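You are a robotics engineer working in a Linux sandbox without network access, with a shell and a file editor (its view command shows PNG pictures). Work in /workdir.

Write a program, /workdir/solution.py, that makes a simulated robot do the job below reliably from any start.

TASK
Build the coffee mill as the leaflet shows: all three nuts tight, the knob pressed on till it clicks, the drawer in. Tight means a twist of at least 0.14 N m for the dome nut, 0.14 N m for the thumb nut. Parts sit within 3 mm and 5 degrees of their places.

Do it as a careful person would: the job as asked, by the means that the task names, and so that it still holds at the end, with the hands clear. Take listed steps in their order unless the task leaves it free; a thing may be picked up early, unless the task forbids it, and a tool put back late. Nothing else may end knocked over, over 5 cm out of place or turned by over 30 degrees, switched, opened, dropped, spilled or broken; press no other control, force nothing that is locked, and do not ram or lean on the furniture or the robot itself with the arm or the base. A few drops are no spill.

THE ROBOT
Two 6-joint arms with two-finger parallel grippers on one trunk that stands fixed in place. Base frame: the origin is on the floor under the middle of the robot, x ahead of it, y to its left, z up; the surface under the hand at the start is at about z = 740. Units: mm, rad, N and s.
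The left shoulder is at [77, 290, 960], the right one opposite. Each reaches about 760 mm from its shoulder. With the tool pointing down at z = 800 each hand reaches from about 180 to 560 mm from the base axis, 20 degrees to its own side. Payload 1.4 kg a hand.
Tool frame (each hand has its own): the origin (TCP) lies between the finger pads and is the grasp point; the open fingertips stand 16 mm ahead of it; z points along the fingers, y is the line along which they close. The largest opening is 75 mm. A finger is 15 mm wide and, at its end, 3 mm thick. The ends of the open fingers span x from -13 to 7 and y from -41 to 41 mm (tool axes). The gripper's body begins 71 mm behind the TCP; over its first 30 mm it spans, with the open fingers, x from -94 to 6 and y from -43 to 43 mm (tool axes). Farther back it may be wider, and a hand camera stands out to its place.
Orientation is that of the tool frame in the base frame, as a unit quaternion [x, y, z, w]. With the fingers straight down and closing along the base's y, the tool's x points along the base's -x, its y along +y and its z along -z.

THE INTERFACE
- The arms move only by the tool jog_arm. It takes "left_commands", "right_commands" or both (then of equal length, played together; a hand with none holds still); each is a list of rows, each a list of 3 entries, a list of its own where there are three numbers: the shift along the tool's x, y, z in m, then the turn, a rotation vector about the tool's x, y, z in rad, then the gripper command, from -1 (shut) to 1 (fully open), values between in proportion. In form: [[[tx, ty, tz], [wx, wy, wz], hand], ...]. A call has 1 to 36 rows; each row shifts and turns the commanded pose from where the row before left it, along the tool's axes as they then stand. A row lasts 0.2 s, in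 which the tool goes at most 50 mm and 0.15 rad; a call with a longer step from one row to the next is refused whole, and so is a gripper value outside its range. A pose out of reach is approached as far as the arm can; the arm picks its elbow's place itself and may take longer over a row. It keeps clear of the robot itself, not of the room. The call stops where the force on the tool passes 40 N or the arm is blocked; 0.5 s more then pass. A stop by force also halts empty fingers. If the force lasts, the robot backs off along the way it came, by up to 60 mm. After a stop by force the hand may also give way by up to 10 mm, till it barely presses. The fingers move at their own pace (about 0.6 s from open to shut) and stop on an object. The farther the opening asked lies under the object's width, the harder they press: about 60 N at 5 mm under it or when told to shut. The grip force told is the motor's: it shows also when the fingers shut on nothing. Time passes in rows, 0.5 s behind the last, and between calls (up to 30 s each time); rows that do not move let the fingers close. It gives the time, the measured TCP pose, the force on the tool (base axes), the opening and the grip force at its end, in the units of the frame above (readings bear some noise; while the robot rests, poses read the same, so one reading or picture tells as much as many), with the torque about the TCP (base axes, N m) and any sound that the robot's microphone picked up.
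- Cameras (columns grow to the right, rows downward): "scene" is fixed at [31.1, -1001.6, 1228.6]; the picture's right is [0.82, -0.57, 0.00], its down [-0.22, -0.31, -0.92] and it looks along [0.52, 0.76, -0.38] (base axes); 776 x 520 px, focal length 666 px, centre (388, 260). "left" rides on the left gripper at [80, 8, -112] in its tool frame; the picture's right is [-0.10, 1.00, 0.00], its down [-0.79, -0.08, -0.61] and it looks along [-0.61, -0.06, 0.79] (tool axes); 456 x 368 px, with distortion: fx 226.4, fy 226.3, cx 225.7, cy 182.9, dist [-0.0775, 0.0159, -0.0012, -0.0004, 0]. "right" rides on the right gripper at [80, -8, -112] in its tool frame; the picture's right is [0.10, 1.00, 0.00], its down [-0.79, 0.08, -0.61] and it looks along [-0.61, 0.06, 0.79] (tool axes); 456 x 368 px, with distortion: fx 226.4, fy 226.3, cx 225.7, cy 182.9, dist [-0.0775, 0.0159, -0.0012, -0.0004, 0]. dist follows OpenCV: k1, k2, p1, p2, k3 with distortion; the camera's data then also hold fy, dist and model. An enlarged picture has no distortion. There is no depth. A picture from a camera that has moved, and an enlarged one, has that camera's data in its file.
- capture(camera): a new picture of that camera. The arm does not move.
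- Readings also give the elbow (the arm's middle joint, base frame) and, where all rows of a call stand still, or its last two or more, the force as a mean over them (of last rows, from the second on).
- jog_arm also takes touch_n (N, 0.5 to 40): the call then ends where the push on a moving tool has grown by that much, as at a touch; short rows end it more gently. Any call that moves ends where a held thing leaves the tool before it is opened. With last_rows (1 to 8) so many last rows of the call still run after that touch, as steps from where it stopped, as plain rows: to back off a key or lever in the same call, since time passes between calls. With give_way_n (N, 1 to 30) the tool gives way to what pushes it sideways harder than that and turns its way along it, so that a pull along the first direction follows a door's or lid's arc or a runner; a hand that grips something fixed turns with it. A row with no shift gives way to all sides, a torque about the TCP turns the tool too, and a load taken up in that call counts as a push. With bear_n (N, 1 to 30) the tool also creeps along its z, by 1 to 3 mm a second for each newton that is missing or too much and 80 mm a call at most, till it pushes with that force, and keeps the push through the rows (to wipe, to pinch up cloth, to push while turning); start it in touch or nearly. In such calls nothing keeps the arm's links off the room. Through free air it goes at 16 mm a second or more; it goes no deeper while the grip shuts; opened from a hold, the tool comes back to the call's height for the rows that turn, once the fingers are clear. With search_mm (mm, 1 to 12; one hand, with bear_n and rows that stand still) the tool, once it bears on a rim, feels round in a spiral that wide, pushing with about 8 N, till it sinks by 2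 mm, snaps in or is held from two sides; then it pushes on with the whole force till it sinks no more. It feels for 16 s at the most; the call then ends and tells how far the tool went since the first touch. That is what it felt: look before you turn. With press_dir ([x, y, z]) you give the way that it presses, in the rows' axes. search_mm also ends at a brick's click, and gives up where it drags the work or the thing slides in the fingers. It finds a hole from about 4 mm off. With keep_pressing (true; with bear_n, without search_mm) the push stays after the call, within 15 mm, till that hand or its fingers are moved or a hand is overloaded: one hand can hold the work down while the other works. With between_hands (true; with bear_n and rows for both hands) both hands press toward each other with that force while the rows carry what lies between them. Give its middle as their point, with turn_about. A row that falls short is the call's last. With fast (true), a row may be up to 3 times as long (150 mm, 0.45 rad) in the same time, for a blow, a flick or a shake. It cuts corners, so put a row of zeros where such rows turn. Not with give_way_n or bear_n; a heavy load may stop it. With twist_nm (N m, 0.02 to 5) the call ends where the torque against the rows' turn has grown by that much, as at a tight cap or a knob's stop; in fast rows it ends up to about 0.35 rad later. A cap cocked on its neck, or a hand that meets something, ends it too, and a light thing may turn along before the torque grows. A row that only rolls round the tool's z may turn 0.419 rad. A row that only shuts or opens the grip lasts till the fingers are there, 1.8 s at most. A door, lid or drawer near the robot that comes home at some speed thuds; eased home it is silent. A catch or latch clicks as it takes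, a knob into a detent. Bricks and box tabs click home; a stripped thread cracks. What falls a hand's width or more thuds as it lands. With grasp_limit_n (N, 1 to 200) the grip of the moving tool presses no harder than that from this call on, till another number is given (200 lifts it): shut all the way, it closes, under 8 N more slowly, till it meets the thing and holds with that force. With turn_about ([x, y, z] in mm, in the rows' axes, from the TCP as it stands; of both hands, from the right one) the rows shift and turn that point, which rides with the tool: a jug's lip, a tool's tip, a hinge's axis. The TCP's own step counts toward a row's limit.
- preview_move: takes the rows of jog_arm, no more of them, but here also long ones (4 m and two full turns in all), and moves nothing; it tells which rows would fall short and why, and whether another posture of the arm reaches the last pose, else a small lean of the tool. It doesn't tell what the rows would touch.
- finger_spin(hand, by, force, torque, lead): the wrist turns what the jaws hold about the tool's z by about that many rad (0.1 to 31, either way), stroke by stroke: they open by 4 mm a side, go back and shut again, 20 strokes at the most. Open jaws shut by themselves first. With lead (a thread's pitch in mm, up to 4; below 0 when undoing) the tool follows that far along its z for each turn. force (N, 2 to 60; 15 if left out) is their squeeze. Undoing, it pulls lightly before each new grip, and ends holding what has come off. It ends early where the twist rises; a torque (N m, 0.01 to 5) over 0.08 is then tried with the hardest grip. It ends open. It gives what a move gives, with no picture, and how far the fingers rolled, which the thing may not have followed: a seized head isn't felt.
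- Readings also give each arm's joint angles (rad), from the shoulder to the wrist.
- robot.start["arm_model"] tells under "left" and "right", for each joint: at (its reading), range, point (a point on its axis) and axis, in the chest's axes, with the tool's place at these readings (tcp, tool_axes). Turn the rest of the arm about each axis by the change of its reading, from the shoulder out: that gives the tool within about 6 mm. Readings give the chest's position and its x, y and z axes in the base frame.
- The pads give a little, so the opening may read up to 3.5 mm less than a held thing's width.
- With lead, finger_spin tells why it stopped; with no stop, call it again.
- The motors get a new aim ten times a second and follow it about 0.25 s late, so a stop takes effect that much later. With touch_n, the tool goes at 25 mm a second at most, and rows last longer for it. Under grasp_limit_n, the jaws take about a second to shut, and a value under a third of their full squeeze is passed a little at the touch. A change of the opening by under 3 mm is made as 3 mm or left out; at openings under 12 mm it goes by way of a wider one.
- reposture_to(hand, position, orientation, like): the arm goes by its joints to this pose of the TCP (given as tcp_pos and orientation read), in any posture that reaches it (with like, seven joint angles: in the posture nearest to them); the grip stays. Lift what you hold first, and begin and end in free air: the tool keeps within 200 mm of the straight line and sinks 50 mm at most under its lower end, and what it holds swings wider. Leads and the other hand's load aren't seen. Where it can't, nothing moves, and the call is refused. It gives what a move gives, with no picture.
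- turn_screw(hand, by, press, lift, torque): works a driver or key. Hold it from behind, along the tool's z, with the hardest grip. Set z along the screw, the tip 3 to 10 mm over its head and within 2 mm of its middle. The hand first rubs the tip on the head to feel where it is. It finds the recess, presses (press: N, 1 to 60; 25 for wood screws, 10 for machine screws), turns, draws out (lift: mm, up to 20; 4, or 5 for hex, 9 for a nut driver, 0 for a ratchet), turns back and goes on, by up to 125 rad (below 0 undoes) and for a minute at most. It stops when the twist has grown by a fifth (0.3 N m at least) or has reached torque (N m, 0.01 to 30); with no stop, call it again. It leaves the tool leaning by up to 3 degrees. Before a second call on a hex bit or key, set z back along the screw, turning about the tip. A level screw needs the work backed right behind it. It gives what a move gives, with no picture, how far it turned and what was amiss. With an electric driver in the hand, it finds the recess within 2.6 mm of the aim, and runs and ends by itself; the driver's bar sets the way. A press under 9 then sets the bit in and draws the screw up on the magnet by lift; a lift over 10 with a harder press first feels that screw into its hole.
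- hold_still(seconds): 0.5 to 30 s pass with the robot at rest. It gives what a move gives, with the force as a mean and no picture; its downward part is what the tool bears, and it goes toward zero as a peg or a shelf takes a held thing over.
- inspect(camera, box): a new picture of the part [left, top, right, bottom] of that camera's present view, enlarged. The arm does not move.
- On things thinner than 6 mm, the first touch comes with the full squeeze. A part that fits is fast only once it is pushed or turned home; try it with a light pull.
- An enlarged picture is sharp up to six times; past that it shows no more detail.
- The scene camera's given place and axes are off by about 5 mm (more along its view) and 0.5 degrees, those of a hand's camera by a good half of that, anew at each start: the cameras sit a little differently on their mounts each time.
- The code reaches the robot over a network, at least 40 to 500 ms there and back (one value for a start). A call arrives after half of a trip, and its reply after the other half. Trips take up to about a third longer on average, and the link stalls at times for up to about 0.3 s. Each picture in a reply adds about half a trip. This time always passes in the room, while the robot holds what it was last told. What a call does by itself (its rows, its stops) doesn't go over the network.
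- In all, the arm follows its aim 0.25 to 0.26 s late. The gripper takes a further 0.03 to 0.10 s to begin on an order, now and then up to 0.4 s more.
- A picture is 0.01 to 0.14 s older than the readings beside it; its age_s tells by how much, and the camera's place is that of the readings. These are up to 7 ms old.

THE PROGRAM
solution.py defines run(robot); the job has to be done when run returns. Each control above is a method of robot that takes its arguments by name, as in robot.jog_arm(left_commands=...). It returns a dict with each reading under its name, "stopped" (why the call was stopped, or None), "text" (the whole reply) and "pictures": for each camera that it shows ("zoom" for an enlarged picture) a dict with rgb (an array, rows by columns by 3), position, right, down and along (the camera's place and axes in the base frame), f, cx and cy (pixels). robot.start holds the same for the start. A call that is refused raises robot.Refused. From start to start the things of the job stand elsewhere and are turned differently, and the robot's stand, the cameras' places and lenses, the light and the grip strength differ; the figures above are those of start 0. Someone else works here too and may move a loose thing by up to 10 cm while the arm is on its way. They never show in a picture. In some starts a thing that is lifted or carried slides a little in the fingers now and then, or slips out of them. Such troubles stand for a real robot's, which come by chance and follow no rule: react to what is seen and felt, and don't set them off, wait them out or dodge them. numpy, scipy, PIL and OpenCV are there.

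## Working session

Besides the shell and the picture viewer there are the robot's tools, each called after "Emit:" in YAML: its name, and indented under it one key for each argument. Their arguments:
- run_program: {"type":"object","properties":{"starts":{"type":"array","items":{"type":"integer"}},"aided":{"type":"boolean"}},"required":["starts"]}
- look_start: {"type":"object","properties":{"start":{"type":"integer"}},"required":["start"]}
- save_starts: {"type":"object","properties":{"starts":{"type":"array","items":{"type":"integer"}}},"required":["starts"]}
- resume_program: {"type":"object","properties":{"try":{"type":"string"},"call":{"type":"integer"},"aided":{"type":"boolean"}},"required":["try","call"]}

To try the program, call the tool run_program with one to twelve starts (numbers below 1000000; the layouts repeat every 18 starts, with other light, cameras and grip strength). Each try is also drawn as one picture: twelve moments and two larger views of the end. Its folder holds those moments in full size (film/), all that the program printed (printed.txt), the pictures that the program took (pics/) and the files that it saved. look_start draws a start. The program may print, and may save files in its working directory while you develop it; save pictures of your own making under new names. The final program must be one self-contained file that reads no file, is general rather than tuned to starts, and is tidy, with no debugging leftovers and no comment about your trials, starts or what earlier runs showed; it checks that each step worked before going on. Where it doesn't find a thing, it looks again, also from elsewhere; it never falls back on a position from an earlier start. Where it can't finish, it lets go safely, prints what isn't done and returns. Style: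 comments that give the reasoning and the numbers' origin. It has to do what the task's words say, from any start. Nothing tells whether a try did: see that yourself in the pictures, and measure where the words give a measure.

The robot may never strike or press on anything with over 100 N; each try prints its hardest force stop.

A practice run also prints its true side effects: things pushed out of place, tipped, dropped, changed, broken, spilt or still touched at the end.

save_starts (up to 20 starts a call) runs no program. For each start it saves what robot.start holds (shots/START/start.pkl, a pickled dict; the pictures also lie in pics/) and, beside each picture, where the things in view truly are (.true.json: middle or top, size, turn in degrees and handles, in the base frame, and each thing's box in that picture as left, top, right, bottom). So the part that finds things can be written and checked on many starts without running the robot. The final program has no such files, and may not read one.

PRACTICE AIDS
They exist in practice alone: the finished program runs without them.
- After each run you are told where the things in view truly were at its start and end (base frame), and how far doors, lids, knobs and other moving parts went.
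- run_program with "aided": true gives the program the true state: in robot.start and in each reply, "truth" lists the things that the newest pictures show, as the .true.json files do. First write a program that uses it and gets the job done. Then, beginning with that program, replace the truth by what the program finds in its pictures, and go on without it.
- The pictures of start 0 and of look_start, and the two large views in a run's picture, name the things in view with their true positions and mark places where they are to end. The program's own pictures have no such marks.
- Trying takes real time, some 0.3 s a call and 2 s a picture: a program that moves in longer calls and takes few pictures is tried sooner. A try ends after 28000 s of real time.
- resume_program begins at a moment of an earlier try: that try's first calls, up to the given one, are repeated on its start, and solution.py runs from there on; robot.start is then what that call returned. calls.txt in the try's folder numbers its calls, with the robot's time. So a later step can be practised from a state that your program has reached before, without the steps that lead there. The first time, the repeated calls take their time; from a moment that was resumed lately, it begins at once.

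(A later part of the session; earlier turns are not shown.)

```bash
cd /workdir && ls -la . src dev && wc -l src/*.py
```

```text
.:
total 124
drwxr-xr-x  9 agent agent  4096 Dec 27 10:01 .
drwxr-xr-x 22 root  root   4096 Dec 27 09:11 ..
drwxr-xr-x  3 agent agent  4096 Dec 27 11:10 dev
drwxr-xr-x  2 agent agent  4096 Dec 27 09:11 pics
drwxr-xr-x 29 agent agent  4096 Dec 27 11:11 runs
drwxr-xr-x 20 agent agent  4096 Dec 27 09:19 shots
-rw-r--r--  1 agent agent 81932 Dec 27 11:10 solution.py
drwxr-xr-x  2 agent agent  4096 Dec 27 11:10 src
drwxr-xr-x  3 agent agent  4096 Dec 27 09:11 start0
drwxr-xr-x  2 agent agent  4096 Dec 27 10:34 v

dev:
total 188
drwxr-xr-x 3 agent agent  4096 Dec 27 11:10 .
drwxr-xr-x 9 agent agent  4096 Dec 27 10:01 ..
drwxr-xr-x 2 agent agent  4096 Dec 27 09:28 __pycache__
-rw-r--r-- 1 agent agent  1150 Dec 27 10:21 anchor.py
-rw-r--r-- 1 agent agent   165 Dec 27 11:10 b.sh
-rw-r--r-- 1 agent agent   334 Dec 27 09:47 build.py
-rw-r--r-- 1 agent agent  1506 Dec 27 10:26 cal.py
-rw-r--r-- 1 agent agent  2105 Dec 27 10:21 cat.py
-rw-r--r-- 1 agent agent  2635 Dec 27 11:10 common.py
-rw-r--r-- 1 agent agent  3848 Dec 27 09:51 e1.py
-rw-r--r-- 1 agent agent  1985 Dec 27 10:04 e2.py
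-rw-r--r-- 1 agent agent   918 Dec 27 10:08 e3.py
-rw-r--r-- 1 agent agent  3361 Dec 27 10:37 e4.py
-rw-r--r-- 1 agent agent  1440 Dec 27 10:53 e5.py
-rw-r--r-- 1 agent agent    31 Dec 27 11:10 e6.py
-rw-r--r-- 1 agent agent  2964 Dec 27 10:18 fingers.py
-rw-r--r-- 1 agent agent  1034 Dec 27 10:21 hyper.py
-rw-r--r-- 1 agent agent  2517 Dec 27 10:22 hyper2.py
-rw-r--r-- 1 agent agent  4100 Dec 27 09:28 lib0.py
-rw-r--r-- 1 agent agent  7867 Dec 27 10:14 measure.py
-rw-r--r-- 1 agent agent 74852 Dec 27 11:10 mill.py
-rw-r--r-- 1 agent agent   758 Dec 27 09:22 mont.py
-rw-r--r-- 1 agent agent  1057 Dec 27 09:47 rec.py
-rw-r--r-- 1 agent agent  1690 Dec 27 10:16 rz.py
-rw-r--r-- 1 agent agent  3349 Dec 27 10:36 session.py
-rw-r--r-- 1 agent agent  2481 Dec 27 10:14 tools.py
-rw-r--r-- 1 agent agent  3030 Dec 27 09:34 vis0.py

src:
total 100
drwxr-xr-x 2 agent agent  4096 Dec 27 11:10 .
drwxr-xr-x 9 agent agent  4096 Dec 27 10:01 ..
-rw-r--r-- 1 agent agent  2987 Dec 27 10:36 10_geometry.py
-rw-r--r-- 1 agent agent 11000 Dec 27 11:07 20_camera.py
-rw-r--r-- 1 agent agent  8821 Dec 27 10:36 25_shapes.py
-rw-r--r-- 1 agent agent  4422 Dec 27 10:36 26_parts.py
-rw-r--r-- 1 agent agent 19106 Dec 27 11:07 30_arm.py
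-rw-r--r-- 1 agent agent  6412 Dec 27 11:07 40_eyes.py
-rw-r--r-- 1 agent agent  7719 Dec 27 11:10 50_plan.py
-rw-r--r-- 1 agent agent 12322 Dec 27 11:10 60_hands.py
-rw-r--r-- 1 agent agent  2063 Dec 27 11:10 70_job.py
  106 src/10_geometry.py
  211 src/20_camera.py
  172 src/25_shapes.py
   70 src/26_parts.py
  372 src/30_arm.py
  126 src/40_eyes.py
  154 src/50_plan.py
  264 src/60_hands.py
   43 src/70_job.py
 1518 total
```

```bash
cd /workdir && cat src/00*.py src/10_geometry.py src/20_camera.py src/25_shapes.py 2>/dev/null
```

```text
from functools import cached_property, lru_cache
from itertools import combinations, groupby, product

import cv2
import numpy as np
from scipy.linalg import block_diag
from scipy.optimize import linear_sum_assignment
from scipy.spatial import ConvexHull
from scipy.spatial.transform import Rotation

TABLE = 740.0                       # height of the table top, from the task
EX, EY, EZ = np.eye(3)


class Trouble(Exception):
    """A step did not work out."""


# ---------------------------------------------------------------------------------------------
# Geometry. Poses are 4 x 4 matrices in mm; a small change of pose is (shift, rotation vector).
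# ---------------------------------------------------------------------------------------------

def rot(vector):
    return cv2.Rodrigues(np.asarray(vector, float))[0]


def rotvec(R):
    sine = np.array([R[2, 1] - R[1, 2], R[0, 2] - R[2, 0], R[1, 0] - R[0, 1]]) / 2
    size, cosine = norm(sine), (np.trace(R) - 1) / 2
    if cosine < -0.9:               # the sine says little about the axis near half a turn
        return Rotation.from_matrix(R).as_rotvec()
    return sine * (np.arctan2(size, cosine) / size) if size > 1e-9 else sine


def norm(v):
    return np.linalg.norm(v, axis=-1)


def unit(v):
    return v / np.maximum(norm(v), 1e-9)[..., None]


def wrap(angle, period=2 * np.pi):
    return (angle + period / 2) % period - period / 2


def pose(place=(0, 0, 0), R=np.eye(3)):
    T = np.eye(4)
    T[:3, :3], T[:3, 3] = R, place
    return T


def upright(x, y, z=TABLE, yaw=0.0):
    return pose((x, y, z), rot(EZ * yaw))


def inv(T):
    return pose(-T[:3, 3] @ T[:3, :3], T[:3, :3].T)


def apply(T, points):
    return np.asarray(points, float) @ T[:3, :3].T + T[:3, 3]


def shifted(T, shift):
    return pose(T[:3, 3] + shift, T[:3, :3])


def nudged(T, change):
    """T after a shift and a turn about its own origin, both in the outer axes."""
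    return pose(T[:3, 3] + change[:3], rot(change[3:]) @ T[:3, :3])


def change_between(A, B):
    return np.r_[B[:3, 3] - A[:3, 3], rotvec(B[:3, :3] @ A[:3, :3].T)]


def yaw_of(T):
    return np.arctan2(T[1, 0], T[0, 0])


def tilt_of(T):
    return np.arccos(np.clip(T[2, 2], -1, 1))


def heading(angle):
    return np.array([np.cos(angle), np.sin(angle), 0.0])


def hand_axes(yaw, lean=0.0):
    """Fingers down, leaning out towards the heading yaw, with the camera behind them."""
    return rot(EZ * yaw) @ rot(-EY * lean) @ np.diag([-1.0, 1.0, -1.0])


def lever(axes, pivots, point):
    """Change of a pose at the point (6 x n) for a unit turn about each of the axes."""
    return np.vstack([np.cross(axes, point - pivots).T, np.transpose(axes)])


def slopes(function, steps):
    """Value and Jacobian of a function of a small change, by finite differences."""
    value = function(np.zeros(len(steps)))
    return value, np.stack([(function(d) - value) / d.sum() for d in np.diag(steps)], -1)


POSE_STEPS = np.array([1e-2] * 3 + [1e-4] * 3)


# ---------------------------------------------------------------------------------------------
# Pictures, and the table's grain as the frame of reference
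# ---------------------------------------------------------------------------------------------

class View:
    """A picture and the pose T of the camera that took it."""

    def __init__(self, picture):
        self.rgb = np.ascontiguousarray(picture["rgb"], np.uint8)
        self.size = np.array(self.rgb.shape[1::-1])
        axes = np.array([picture["right"], picture["down"], picture["along"]]).T
        self.given = pose(picture["position"], Rotation.from_matrix(axes).as_matrix())
        self.T = self.given
        self.f = np.array([picture["f"], picture.get("fy", picture["f"])])
        self.centre = np.array([picture["cx"], picture["cy"]]) - 0.5    # pixel centres at 0, 1, ...
        self.dist = picture.get("dist")
        self.blind = np.zeros(self.rgb.shape[:2], bool)                 # covered by the hand
        self.cache = {}

    @property
    def eye(self):
        return self.T[:3, 3]

    def project(self, points, T=None):
        T = self.T if T is None else T
        local = (points - T[:3, 3]) @ T[:3, :3]
        flat = np.clip(local[..., :2] / np.maximum(local[..., 2:], 1e-3), -1.7, 1.7)
        if self.dist is not None:
            k1, k2, p1, p2, k3 = self.dist
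            x, y = flat[..., 0], flat[..., 1]
            r2 = x * x + y * y
            gain = 1 + r2 * (k1 + r2 * (k2 + r2 * k3)) + 2 * (p1 * y + p2 * x)
            flat = np.stack([x * gain + p2 * r2, y * gain + p1 * r2], -1)
        return flat * self.f + self.centre

    def rays(self, pixels, T=None):
        flat = (np.asarray(pixels, float) - self.centre) / self.f
        if self.dist is not None:
            flat = cv2.undistortPoints(flat.reshape(-1, 1, 2), np.eye(3),
                                       np.array(self.dist, float)).reshape(flat.shape)
        T = self.T if T is None else T
        return np.concatenate([flat, np.ones_like(flat[..., :1])], -1) @ T[:3, :3].T

    def on_level(self, pixels, z=TABLE, T=None):
        T = self.T if T is None else T
        rays = self.rays(pixels, T)
        return T[:3, 3] + rays * (z - T[2, 3]) / np.minimum(rays[..., 2:], -1e-3)

    def shows(self, pixels, margin=2):
        inside = np.all((pixels >= margin) & (pixels <= self.size - 1 - margin), -1)
        index = np.clip(pixels, 0, self.size - 1).astype(int)
        return inside & ~self.blind[index[..., 1], index[..., 0]]

    def scale_at(self, point):
        """Pixels per mm."""
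        return self.f[0] / max((point - self.eye) @ self.T[:3, 2], 1.0)

    def blurred(self, sigma):
        sigma = round(sigma, 1)
        if sigma not in self.cache:
            self.cache[sigma] = cv2.GaussianBlur(self.rgb.astype(np.float32), (0, 0), sigma)
        return self.cache[sigma]


def sample(image, pixels):
    """Bilinear lookup at an array of pixels (..., 2)."""
    flat = np.asarray(pixels, np.float32).reshape(-1, 2)
    count = len(flat)
    flat = np.resize(flat, (count // 1024 + 1, 1024, 2))      # remap wants a map under 32768 wide
    values = cv2.remap(image, flat, None, cv2.INTER_LINEAR, borderMode=cv2.BORDER_REPLICATE)
    return values.reshape(-1, *image.shape[2:])[:count].reshape(*np.shape(pixels)[:-1],
                                                                *image.shape[2:])


class TableMap:
    """The speckled table top seen from above.

    The arm's readings are off by degrees, but a hand picture laid onto this map gives its camera's
    true pose to a fraction of a millimetre, since some hundred patches of grain match."""

    CELL = 1.5                      # mm; the speckles are 5 to 10 mm across
    CORNER = np.array([120.0, -750.0])
    SHAPE = (600, 1000)             # a little more than both arms can reach
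    PATCH = 14                      # half a patch, in cells

    def __init__(self):
        self.grain = np.zeros(self.SHAPE, np.float32)
        self.edges = None           # lines round the table top
        self.coarse = self.points(np.moveaxis(np.mgrid[:self.SHAPE[0]:5, :self.SHAPE[1]:5], 0, -1))

    def points(self, cells):
        return np.insert(self.CORNER + np.asarray(cells) * self.CELL, 2, TABLE, axis=-1)

    def cells(self, points):
        index = np.rint((np.asarray(points)[..., :2] - self.CORNER) / self.CELL).astype(int)
        index = np.clip(index, 0, np.array(self.SHAPE) - 1)
        return index[..., 0], index[..., 1]

    def spread(self, coarse):
        return cv2.warpAffine(coarse.astype(np.float32), np.array([[5.0, 0, 0], [0, 5.0, 0]]),
                              self.SHAPE[::-1], borderMode=cv2.BORDER_REPLICATE)

    def lay(self, view):
        """The picture as it falls on the table's plane, and how many pixels a cell gets."""
        pixels = self.spread(view.project(self.coarse))
        seen = cv2.remap((~view.blind).astype(np.uint8), pixels, None, cv2.INTER_NEAREST)
        # Along the line of sight the picture is foreshortened, and that limits its worth.
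        finest = view.f[0] * self.CELL * (view.eye[2] - TABLE) / norm(self.coarse - view.eye) ** 2
        return cv2.remap(view.blurred(0.6), pixels, None, cv2.INTER_LINEAR), seen * self.spread(finest)

    def grain_of(self, view):
        """Speckles of the grey, not too dark areas, brought to an even contrast; and their worth."""
        image, worth = self.lay(view)
        red, green, blue = cv2.split(cv2.GaussianBlur(image, (0, 0), 1.5))
        high = np.maximum(np.maximum(red, green), blue)
        low = np.minimum(np.minimum(red, green), blue)
        grey = (worth > 0.3) & (high - low < 0.25 * high) & (high > 45)
        grey = cv2.erode(grey.astype(np.float32), np.ones((5, 5), np.uint8))

        def mean(values, sigma):
            return (cv2.GaussianBlur(values * grey, (0, 0), sigma)
                    / (cv2.GaussianBlur(grey, (0, 0), sigma) + 1e-4))

        light = np.log(cv2.cvtColor(image, cv2.COLOR_RGB2GRAY) + 5)
        detail = mean(light, 1.0) - mean(light, 4.0)
        detail /= np.sqrt(mean(detail ** 2, 8.0)) + 0.004
        return np.clip(detail, -2, 2) * grey, np.minimum(worth, 1.2) * grey

    def blend(self, views):
        """The views' common grain, with the finer views counting for more."""
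        total, weight = 0, 1e-3
        for view in views:
            grain, worth = self.grain_of(view)
            total, weight = total + grain * worth ** 2, weight + worth ** 2
        return total / weight

    def survey(self, views):
        """Take the grain from views of known pose. The table is where they agree on it."""
        grains = [self.grain_of(view) for view in views]
        total = sum(grain * worth ** 2 for grain, worth in grains)
        weight = sum(worth ** 2 for _, worth in grains) + 1e-3
        self.grain = total / weight
        agreed = np.zeros(self.SHAPE, bool)
        for (grain, worth), view in zip(grains, views):
            if view.dist is not None:       # the scene camera's tiles would only agree with themselves
                other = (total - grain * worth ** 2) / (weight - worth ** 2)
                both, own, others = (cv2.GaussianBlur(a * b, (0, 0), 5) for a, b in
                                     ((grain, other), (grain, grain), (other, other)))
                agreed |= (both > 0.65 * np.sqrt((own + 0.05) * (others + 0.05))) & (grain * other != 0)
        agreed = cv2.morphologyEx(agreed.astype(np.uint8), cv2.MORPH_OPEN, np.ones((9, 9), np.uint8))
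        _, labels, stats, _ = cv2.connectedComponentsWithStats(agreed)
        cells = np.argwhere(labels == 1 + np.argmax(stats[1:, cv2.CC_STAT_AREA]))
        self.edges = ConvexHull(self.points(cells)[:, :2]).equations

    def inside(self, points):
        """How far points lie inside the table's edge. The outline found is up to 20 mm too wide."""
        return -(points[..., :2] @ self.edges[:, :2].T + self.edges[:, 2]).max(-1) - 15

    def match(self, grain, other, search):
        """Places in one grain, and the same places in the other, up to search mm away."""
        half, search = self.PATCH, int(search / self.CELL) + 1
        span = half + search
        filled = cv2.blur(((grain != 0) & (other != 0)).astype(np.float32), (2 * half, 2 * half))
        spots, shifts = [], []
        for i, j in np.argwhere(filled[span:-span:half, span:-span:half] > 0.8) * half + span:
            scores = cv2.matchTemplate(other[i - span:i + span, j - span:j + span],
                                       grain[i - half:i + half, j - half:j + half],
                                       cv2.TM_CCOEFF_NORMED)
            _, best, _, (b, a) = cv2.minMaxLoc(scores)
            if best > 0.55 and 0 < a < 2 * search and 0 < b < 2 * search:
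                low, high = scores[[a - 1, a], [b, b - 1]], scores[[a + 1, a], [b, b + 1]]
                fine = (low - high) / (2 * (low + high - 2 * best) - 1e-9)  # a parabola's peak
                # Along a straight edge, such as a floor board's, the match is undecided.
                if scores[max(a - 4, 0):a + 5:8, max(b - 4, 0):b + 5:4].max() < best - 0.15:
                    spots.append([i - 0.5, j - 0.5])
                    shifts.append(np.array([a, b]) + fine - search)
        spots = np.reshape(spots, (-1, 2))
        return self.points(spots), self.points(spots + np.reshape(shifts, (-1, 2)))

    def locate(self, view, doubt):
        """Move the camera, now off by up to doubt mm on the table, to its true pose.

        Gives the pose's covariance, or None (and leaves the pose) if too little table matches."""
        guess = view.T
        prior = np.diag(1 / np.square([doubt / 2] * 3 + [doubt / 400] * 3))
        search = doubt
        for _ in range(4):
            seeming, points = self.match(self.grain_of(view)[0], self.grain, search)
            if len(points) < 12:
                break
            pixels, before = view.project(seeming), view.project(points)
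            for tolerance in (search / 2, search / 4, 1.0, 0.5, 0.3, 0.3):
                miss, J = slopes(lambda d: view.project(points, nudged(view.T, d)) - pixels,
                                 POSE_STEPS)
                H, pull = normal_equations(miss, J, tolerance)
                view.T = nudged(view.T, -np.linalg.solve(
                    H + prior, pull + prior @ change_between(guess, view.T)))
            if np.sum(norm(miss) < 0.7) >= 15 and np.median(norm(pixels - before)) < 3:
                return np.linalg.inv(H + prior)
            search = max(search / 3, 5)
        view.T = guess
        return None


def normal_equations(miss, J, tolerance):
    """For matches that miss by so many pixels; those beyond the tolerance count less and less."""
    # Overlapping patches share their noise: count each as good to 0.3 px only.
    weight = 1 / (1 + (norm(miss) / tolerance) ** 2) ** 2 / 0.3 ** 2
    return np.einsum("n,nai,naj->ij", weight, J, J), np.einsum("n,nai,na->i", weight, J, miss)


# ---------------------------------------------------------------------------------------------
# Shapes, and fitting them to pictures
# ---------------------------------------------------------------------------------------------

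def circle(radius, z, at=(0, 0)):
    angles = np.linspace(0, 2 * np.pi, 41 if radius > 5 else 21)
    return np.c_[at[0] + radius * np.cos(angles), at[1] + radius * np.sin(angles), 0 * angles + z]


def turned(*profile, at=(0, 0)):
    """Corners of a round body from the (radius, height) pairs of its profile."""
    return np.vstack([circle(radius, z, at)[1:] for radius, z in profile])


def rod(radius, low, high, at=(0, 0)):
    return turned((radius, low), (radius, high), at=at)


def block(xs, ys, zs):
    """Corners of a box; a single number stands for the span from minus to plus that much."""
    spans = [span if np.ndim(span) else (-span, span) for span in (xs, ys, zs)]
    return np.stack(np.meshgrid(*spans), -1).reshape(-1, 3).astype(float)


def rectangle(xs, ys, zs):
    """The closed outline of a box that is flat along one axis, given there as [position]."""
    return block(xs, ys, zs)[[0, 1, 3, 2, 0]]


def thinned(points, cell=3.0):
    return points[np.unique(np.floor(points / cell), axis=0, return_index=True)[1]]


class Shape:
    """A union of convex solids, each given by its paint and corners, with lines on the surface."""

    def __init__(self, *solids, lines=()):
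        self.paints = [paint for paint, _ in solids]
        self.solids = [corners for _, corners in solids]
        self.corners = np.vstack(self.solids)
        self.middle = (self.corners.min(0) + self.corners.max(0)) / 2
        self.radius = norm(self.corners - self.middle).max()
        planes, ends, sides = [], [], []
        for corners in self.solids:
            hull = ConvexHull(corners)
            planes.append(np.unique(hull.equations.round(4), axis=0))
            face, opposite = np.nonzero(hull.neighbors > np.arange(len(hull.neighbors))[:, None])
            ends.append(corners[hull.simplices[face[:, None], (opposite[:, None] + [1, 2]) % 3]])
            sides.append(hull.equations[np.c_[face, hull.neighbors[face, opposite]], :3])
        for line in lines:
            ends.append(np.stack([line[:-1], line[1:]], 1))
            sides.append(0 * ends[-1])
        self.planes = np.vstack(planes).astype(np.float32)
        self.firsts = np.cumsum([0] + [len(p) for p in planes[:-1]])
        ends, sides = np.vstack(ends), np.vstack(sides)
        flatness = np.sum(sides[:, 0] * sides[:, 1], -1)
        real = flatness < 0.9999
        self.ends, self.sides, self.sharp = ends[real], sides[real], flatness[real] < 0.75
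        self.knots = thinned(self.corners)

    @cached_property
    def wire(self):
        """Points along all edges."""
        return thinned(np.vstack([np.linspace(a, b, int(norm(b - a) / 2) + 2) for a, b in self.ends]))

    def heights(self, T, points):
        """Of the points over each face's plane."""
        local = apply(inv(T), points).astype(np.float32)
        return local @ self.planes[:, :3].T + self.planes[:, 3]

    def distance(self, T, points):
        """From each point to the surface; negative inside, and a little low near corners."""
        return np.maximum.reduceat(self.heights(T, points), self.firsts, -1).min(-1)

    def gap(self, T, other, where):
        """The room between this shape and another; only roughly where it is over 25 mm."""
        apart = self.distance(T, apply(where, other.middle)) - other.radius
        if apart > 25:
            return apart
        return min(self.distance(T, apply(where, other.wire)).min(),
                   other.distance(where, apply(T, self.knots)).min())

    def hides(self, T, points, eye, skin=0.25):
        """Whether the line from each point to the eye runs deeper than skin through a solid."""
        near, far = self.heights(T, points) + skin, self.heights(T, eye) + skin
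        crossing = near / np.where(near == far, 1e-6, near - far)
        enters = np.maximum.reduceat(np.where(near > far, crossing, 0), self.firsts, -1)
        leaves = np.minimum.reduceat(np.where(near <= far, crossing, 1), self.firsts, -1)
        return np.any(np.minimum(leaves, 1) > np.maximum(enters, 0), -1)

    def outline(self, T, view, blockers=(), count=400):
        """Evenly spread points on the visible edges, and the edges' directions, in own axes."""
        facing = np.einsum("nsi,ni->ns", self.sides, apply(inv(T), view.eye) - self.ends[:, 0]) >= 0
        ends = self.ends[(facing[:, 0] != facing[:, 1]) | (self.sharp & facing[:, 0])]
        pixels = view.project(apply(T, ends))
        lengths = np.minimum(norm(pixels[:, 1] - pixels[:, 0]), 1000) + 1e-6
        run = np.cumsum(lengths)
        at = np.linspace(0, run[-1], int(min(run[-1] / 2, count)) + 2)[1:-1]
        edge = np.searchsorted(run, at)
        along = ends[edge, 1] - ends[edge, 0]
        points = ends[edge, 1] - along * ((run[edge] - at) / lengths[edge])[:, None]
        world = apply(T, points)
        seen = view.shows(view.project(world), 3)
        for shape, where, skin in [(self, T, 0.25)] + [(*blocker, -0.7) for blocker in blockers]:
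            seen[seen] = ~shape.hides(where, world[seen], view.eye, skin)
        return points[seen], unit(along[seen])

    def draw(self, image, T, view, values=None):
        """Fill the solids into an image of the view, the far ones first."""
        solids = [apply(T, corners) for corners in self.solids]
        for k in np.argsort([-norm(corners.mean(0) - view.eye) for corners in solids]):
            hull = cv2.convexHull(np.rint(view.project(solids[k]) * 8).astype(np.int32))
            cv2.fillConvexPoly(image, hull, 1 if values is None else int(values[k]), shift=3)
        return image


def edges_near(view, pixels, normals, reach):
    """The offset along each normal of the likeliest edge within reach px, and its strength."""
    step = max(reach / 8, 0.7)
    offsets = np.arange(-9, 10) * step
    light = np.log(sample(view.blurred(0.7 * 2 ** round(np.log2(step / 0.7))),
                          pixels[:, None] + offsets[:, None] * normals[:, None]) + 15)
    slope = norm(light[:, 2:] - light[:, :-2]) / np.sqrt(3)
    low, mid, high = slope[:, :-2], slope[:, 1:-1], slope[:, 2:]
    offsets = offsets[2:-2] + step * (low - high) / np.minimum(2 * (low + high - 2 * mid), -1e-6)
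    strength = np.where((mid >= low) & (mid > high), mid ** 2 / (mid ** 2 + 0.08 ** 2), 0)
    best = np.argmax(np.sqrt(mid) * strength * np.exp(-1.5 * (offsets / reach) ** 2), 1)
    rows = np.arange(len(best))
    return np.clip(offsets[rows, best], -9 * step, 9 * step), strength[rows, best]


def fit(shape, T, views, freedom, reach, blockers=()):
    """Move a shape from T until its edges lie on those in the pictures, up to reach mm away.

    The columns of freedom are the changes of pose that are likely (one standard deviation).
    Gives the pose, and the share of the visible outline that the pictures bear out."""
    start, x = T, np.zeros(freedom.shape[1])
    middle = apply(T, shape.middle)
    scales = [view.scale_at(middle) for view in views]
    rounds = int(np.log(max(reach * max(scales) / 2.5, 1)) / np.log(1.5)) + 3
    for k in range(rounds):
        if k % 3 == 0:
            outlines = [shape.outline(T, view, blockers) for view in views]
        H, pull, borne = np.eye(len(x)), -x, []
        for view, scale, (points, along) in zip(views, scales, outlines):
            if len(points) < 8:
                continue
            world = apply(T, points)
            pixels = view.project(world)
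            normals = unit(view.project(world + 0.1 * along @ T[:3, :3].T) - pixels) @ QUARTER_TURN
            span = max(reach * scale / 1.5 ** k, 2.5)
            offsets, strength = edges_near(view, pixels, normals, span)
            push = np.stack([np.sum((view.project(world + 0.1 * e) - pixels) * normals, -1) / 0.1
                             for e in np.eye(3)], -1)
            J = np.c_[push, np.cross(world - T[:3, 3], push)] @ freedom
            weight, step = strength, np.zeros(len(x))
            for _ in range(4):      # neighbouring points err alike, so each counts for little
                gain = J.T * weight / (span / 2) ** 2
                step = np.linalg.solve(np.eye(len(x)) + gain @ J, gain @ offsets - x)
                weight = strength / (1 + ((offsets - J @ step) / (span / 4)) ** 2)
            H, pull = H + gain @ J, pull + gain @ offsets
            borne.append(strength * (np.abs(offsets) < max(1.0, 0.4 * scale)))
        if not borne:
            return start, 0.0
        x = x + np.linalg.solve(H, pull)
        T = nudged(start, freedom @ x)
    return T, np.concatenate(borne).mean()


QUARTER_TURN = np.array([[0.0, 1.0], [-1.0, 0.0]])
```

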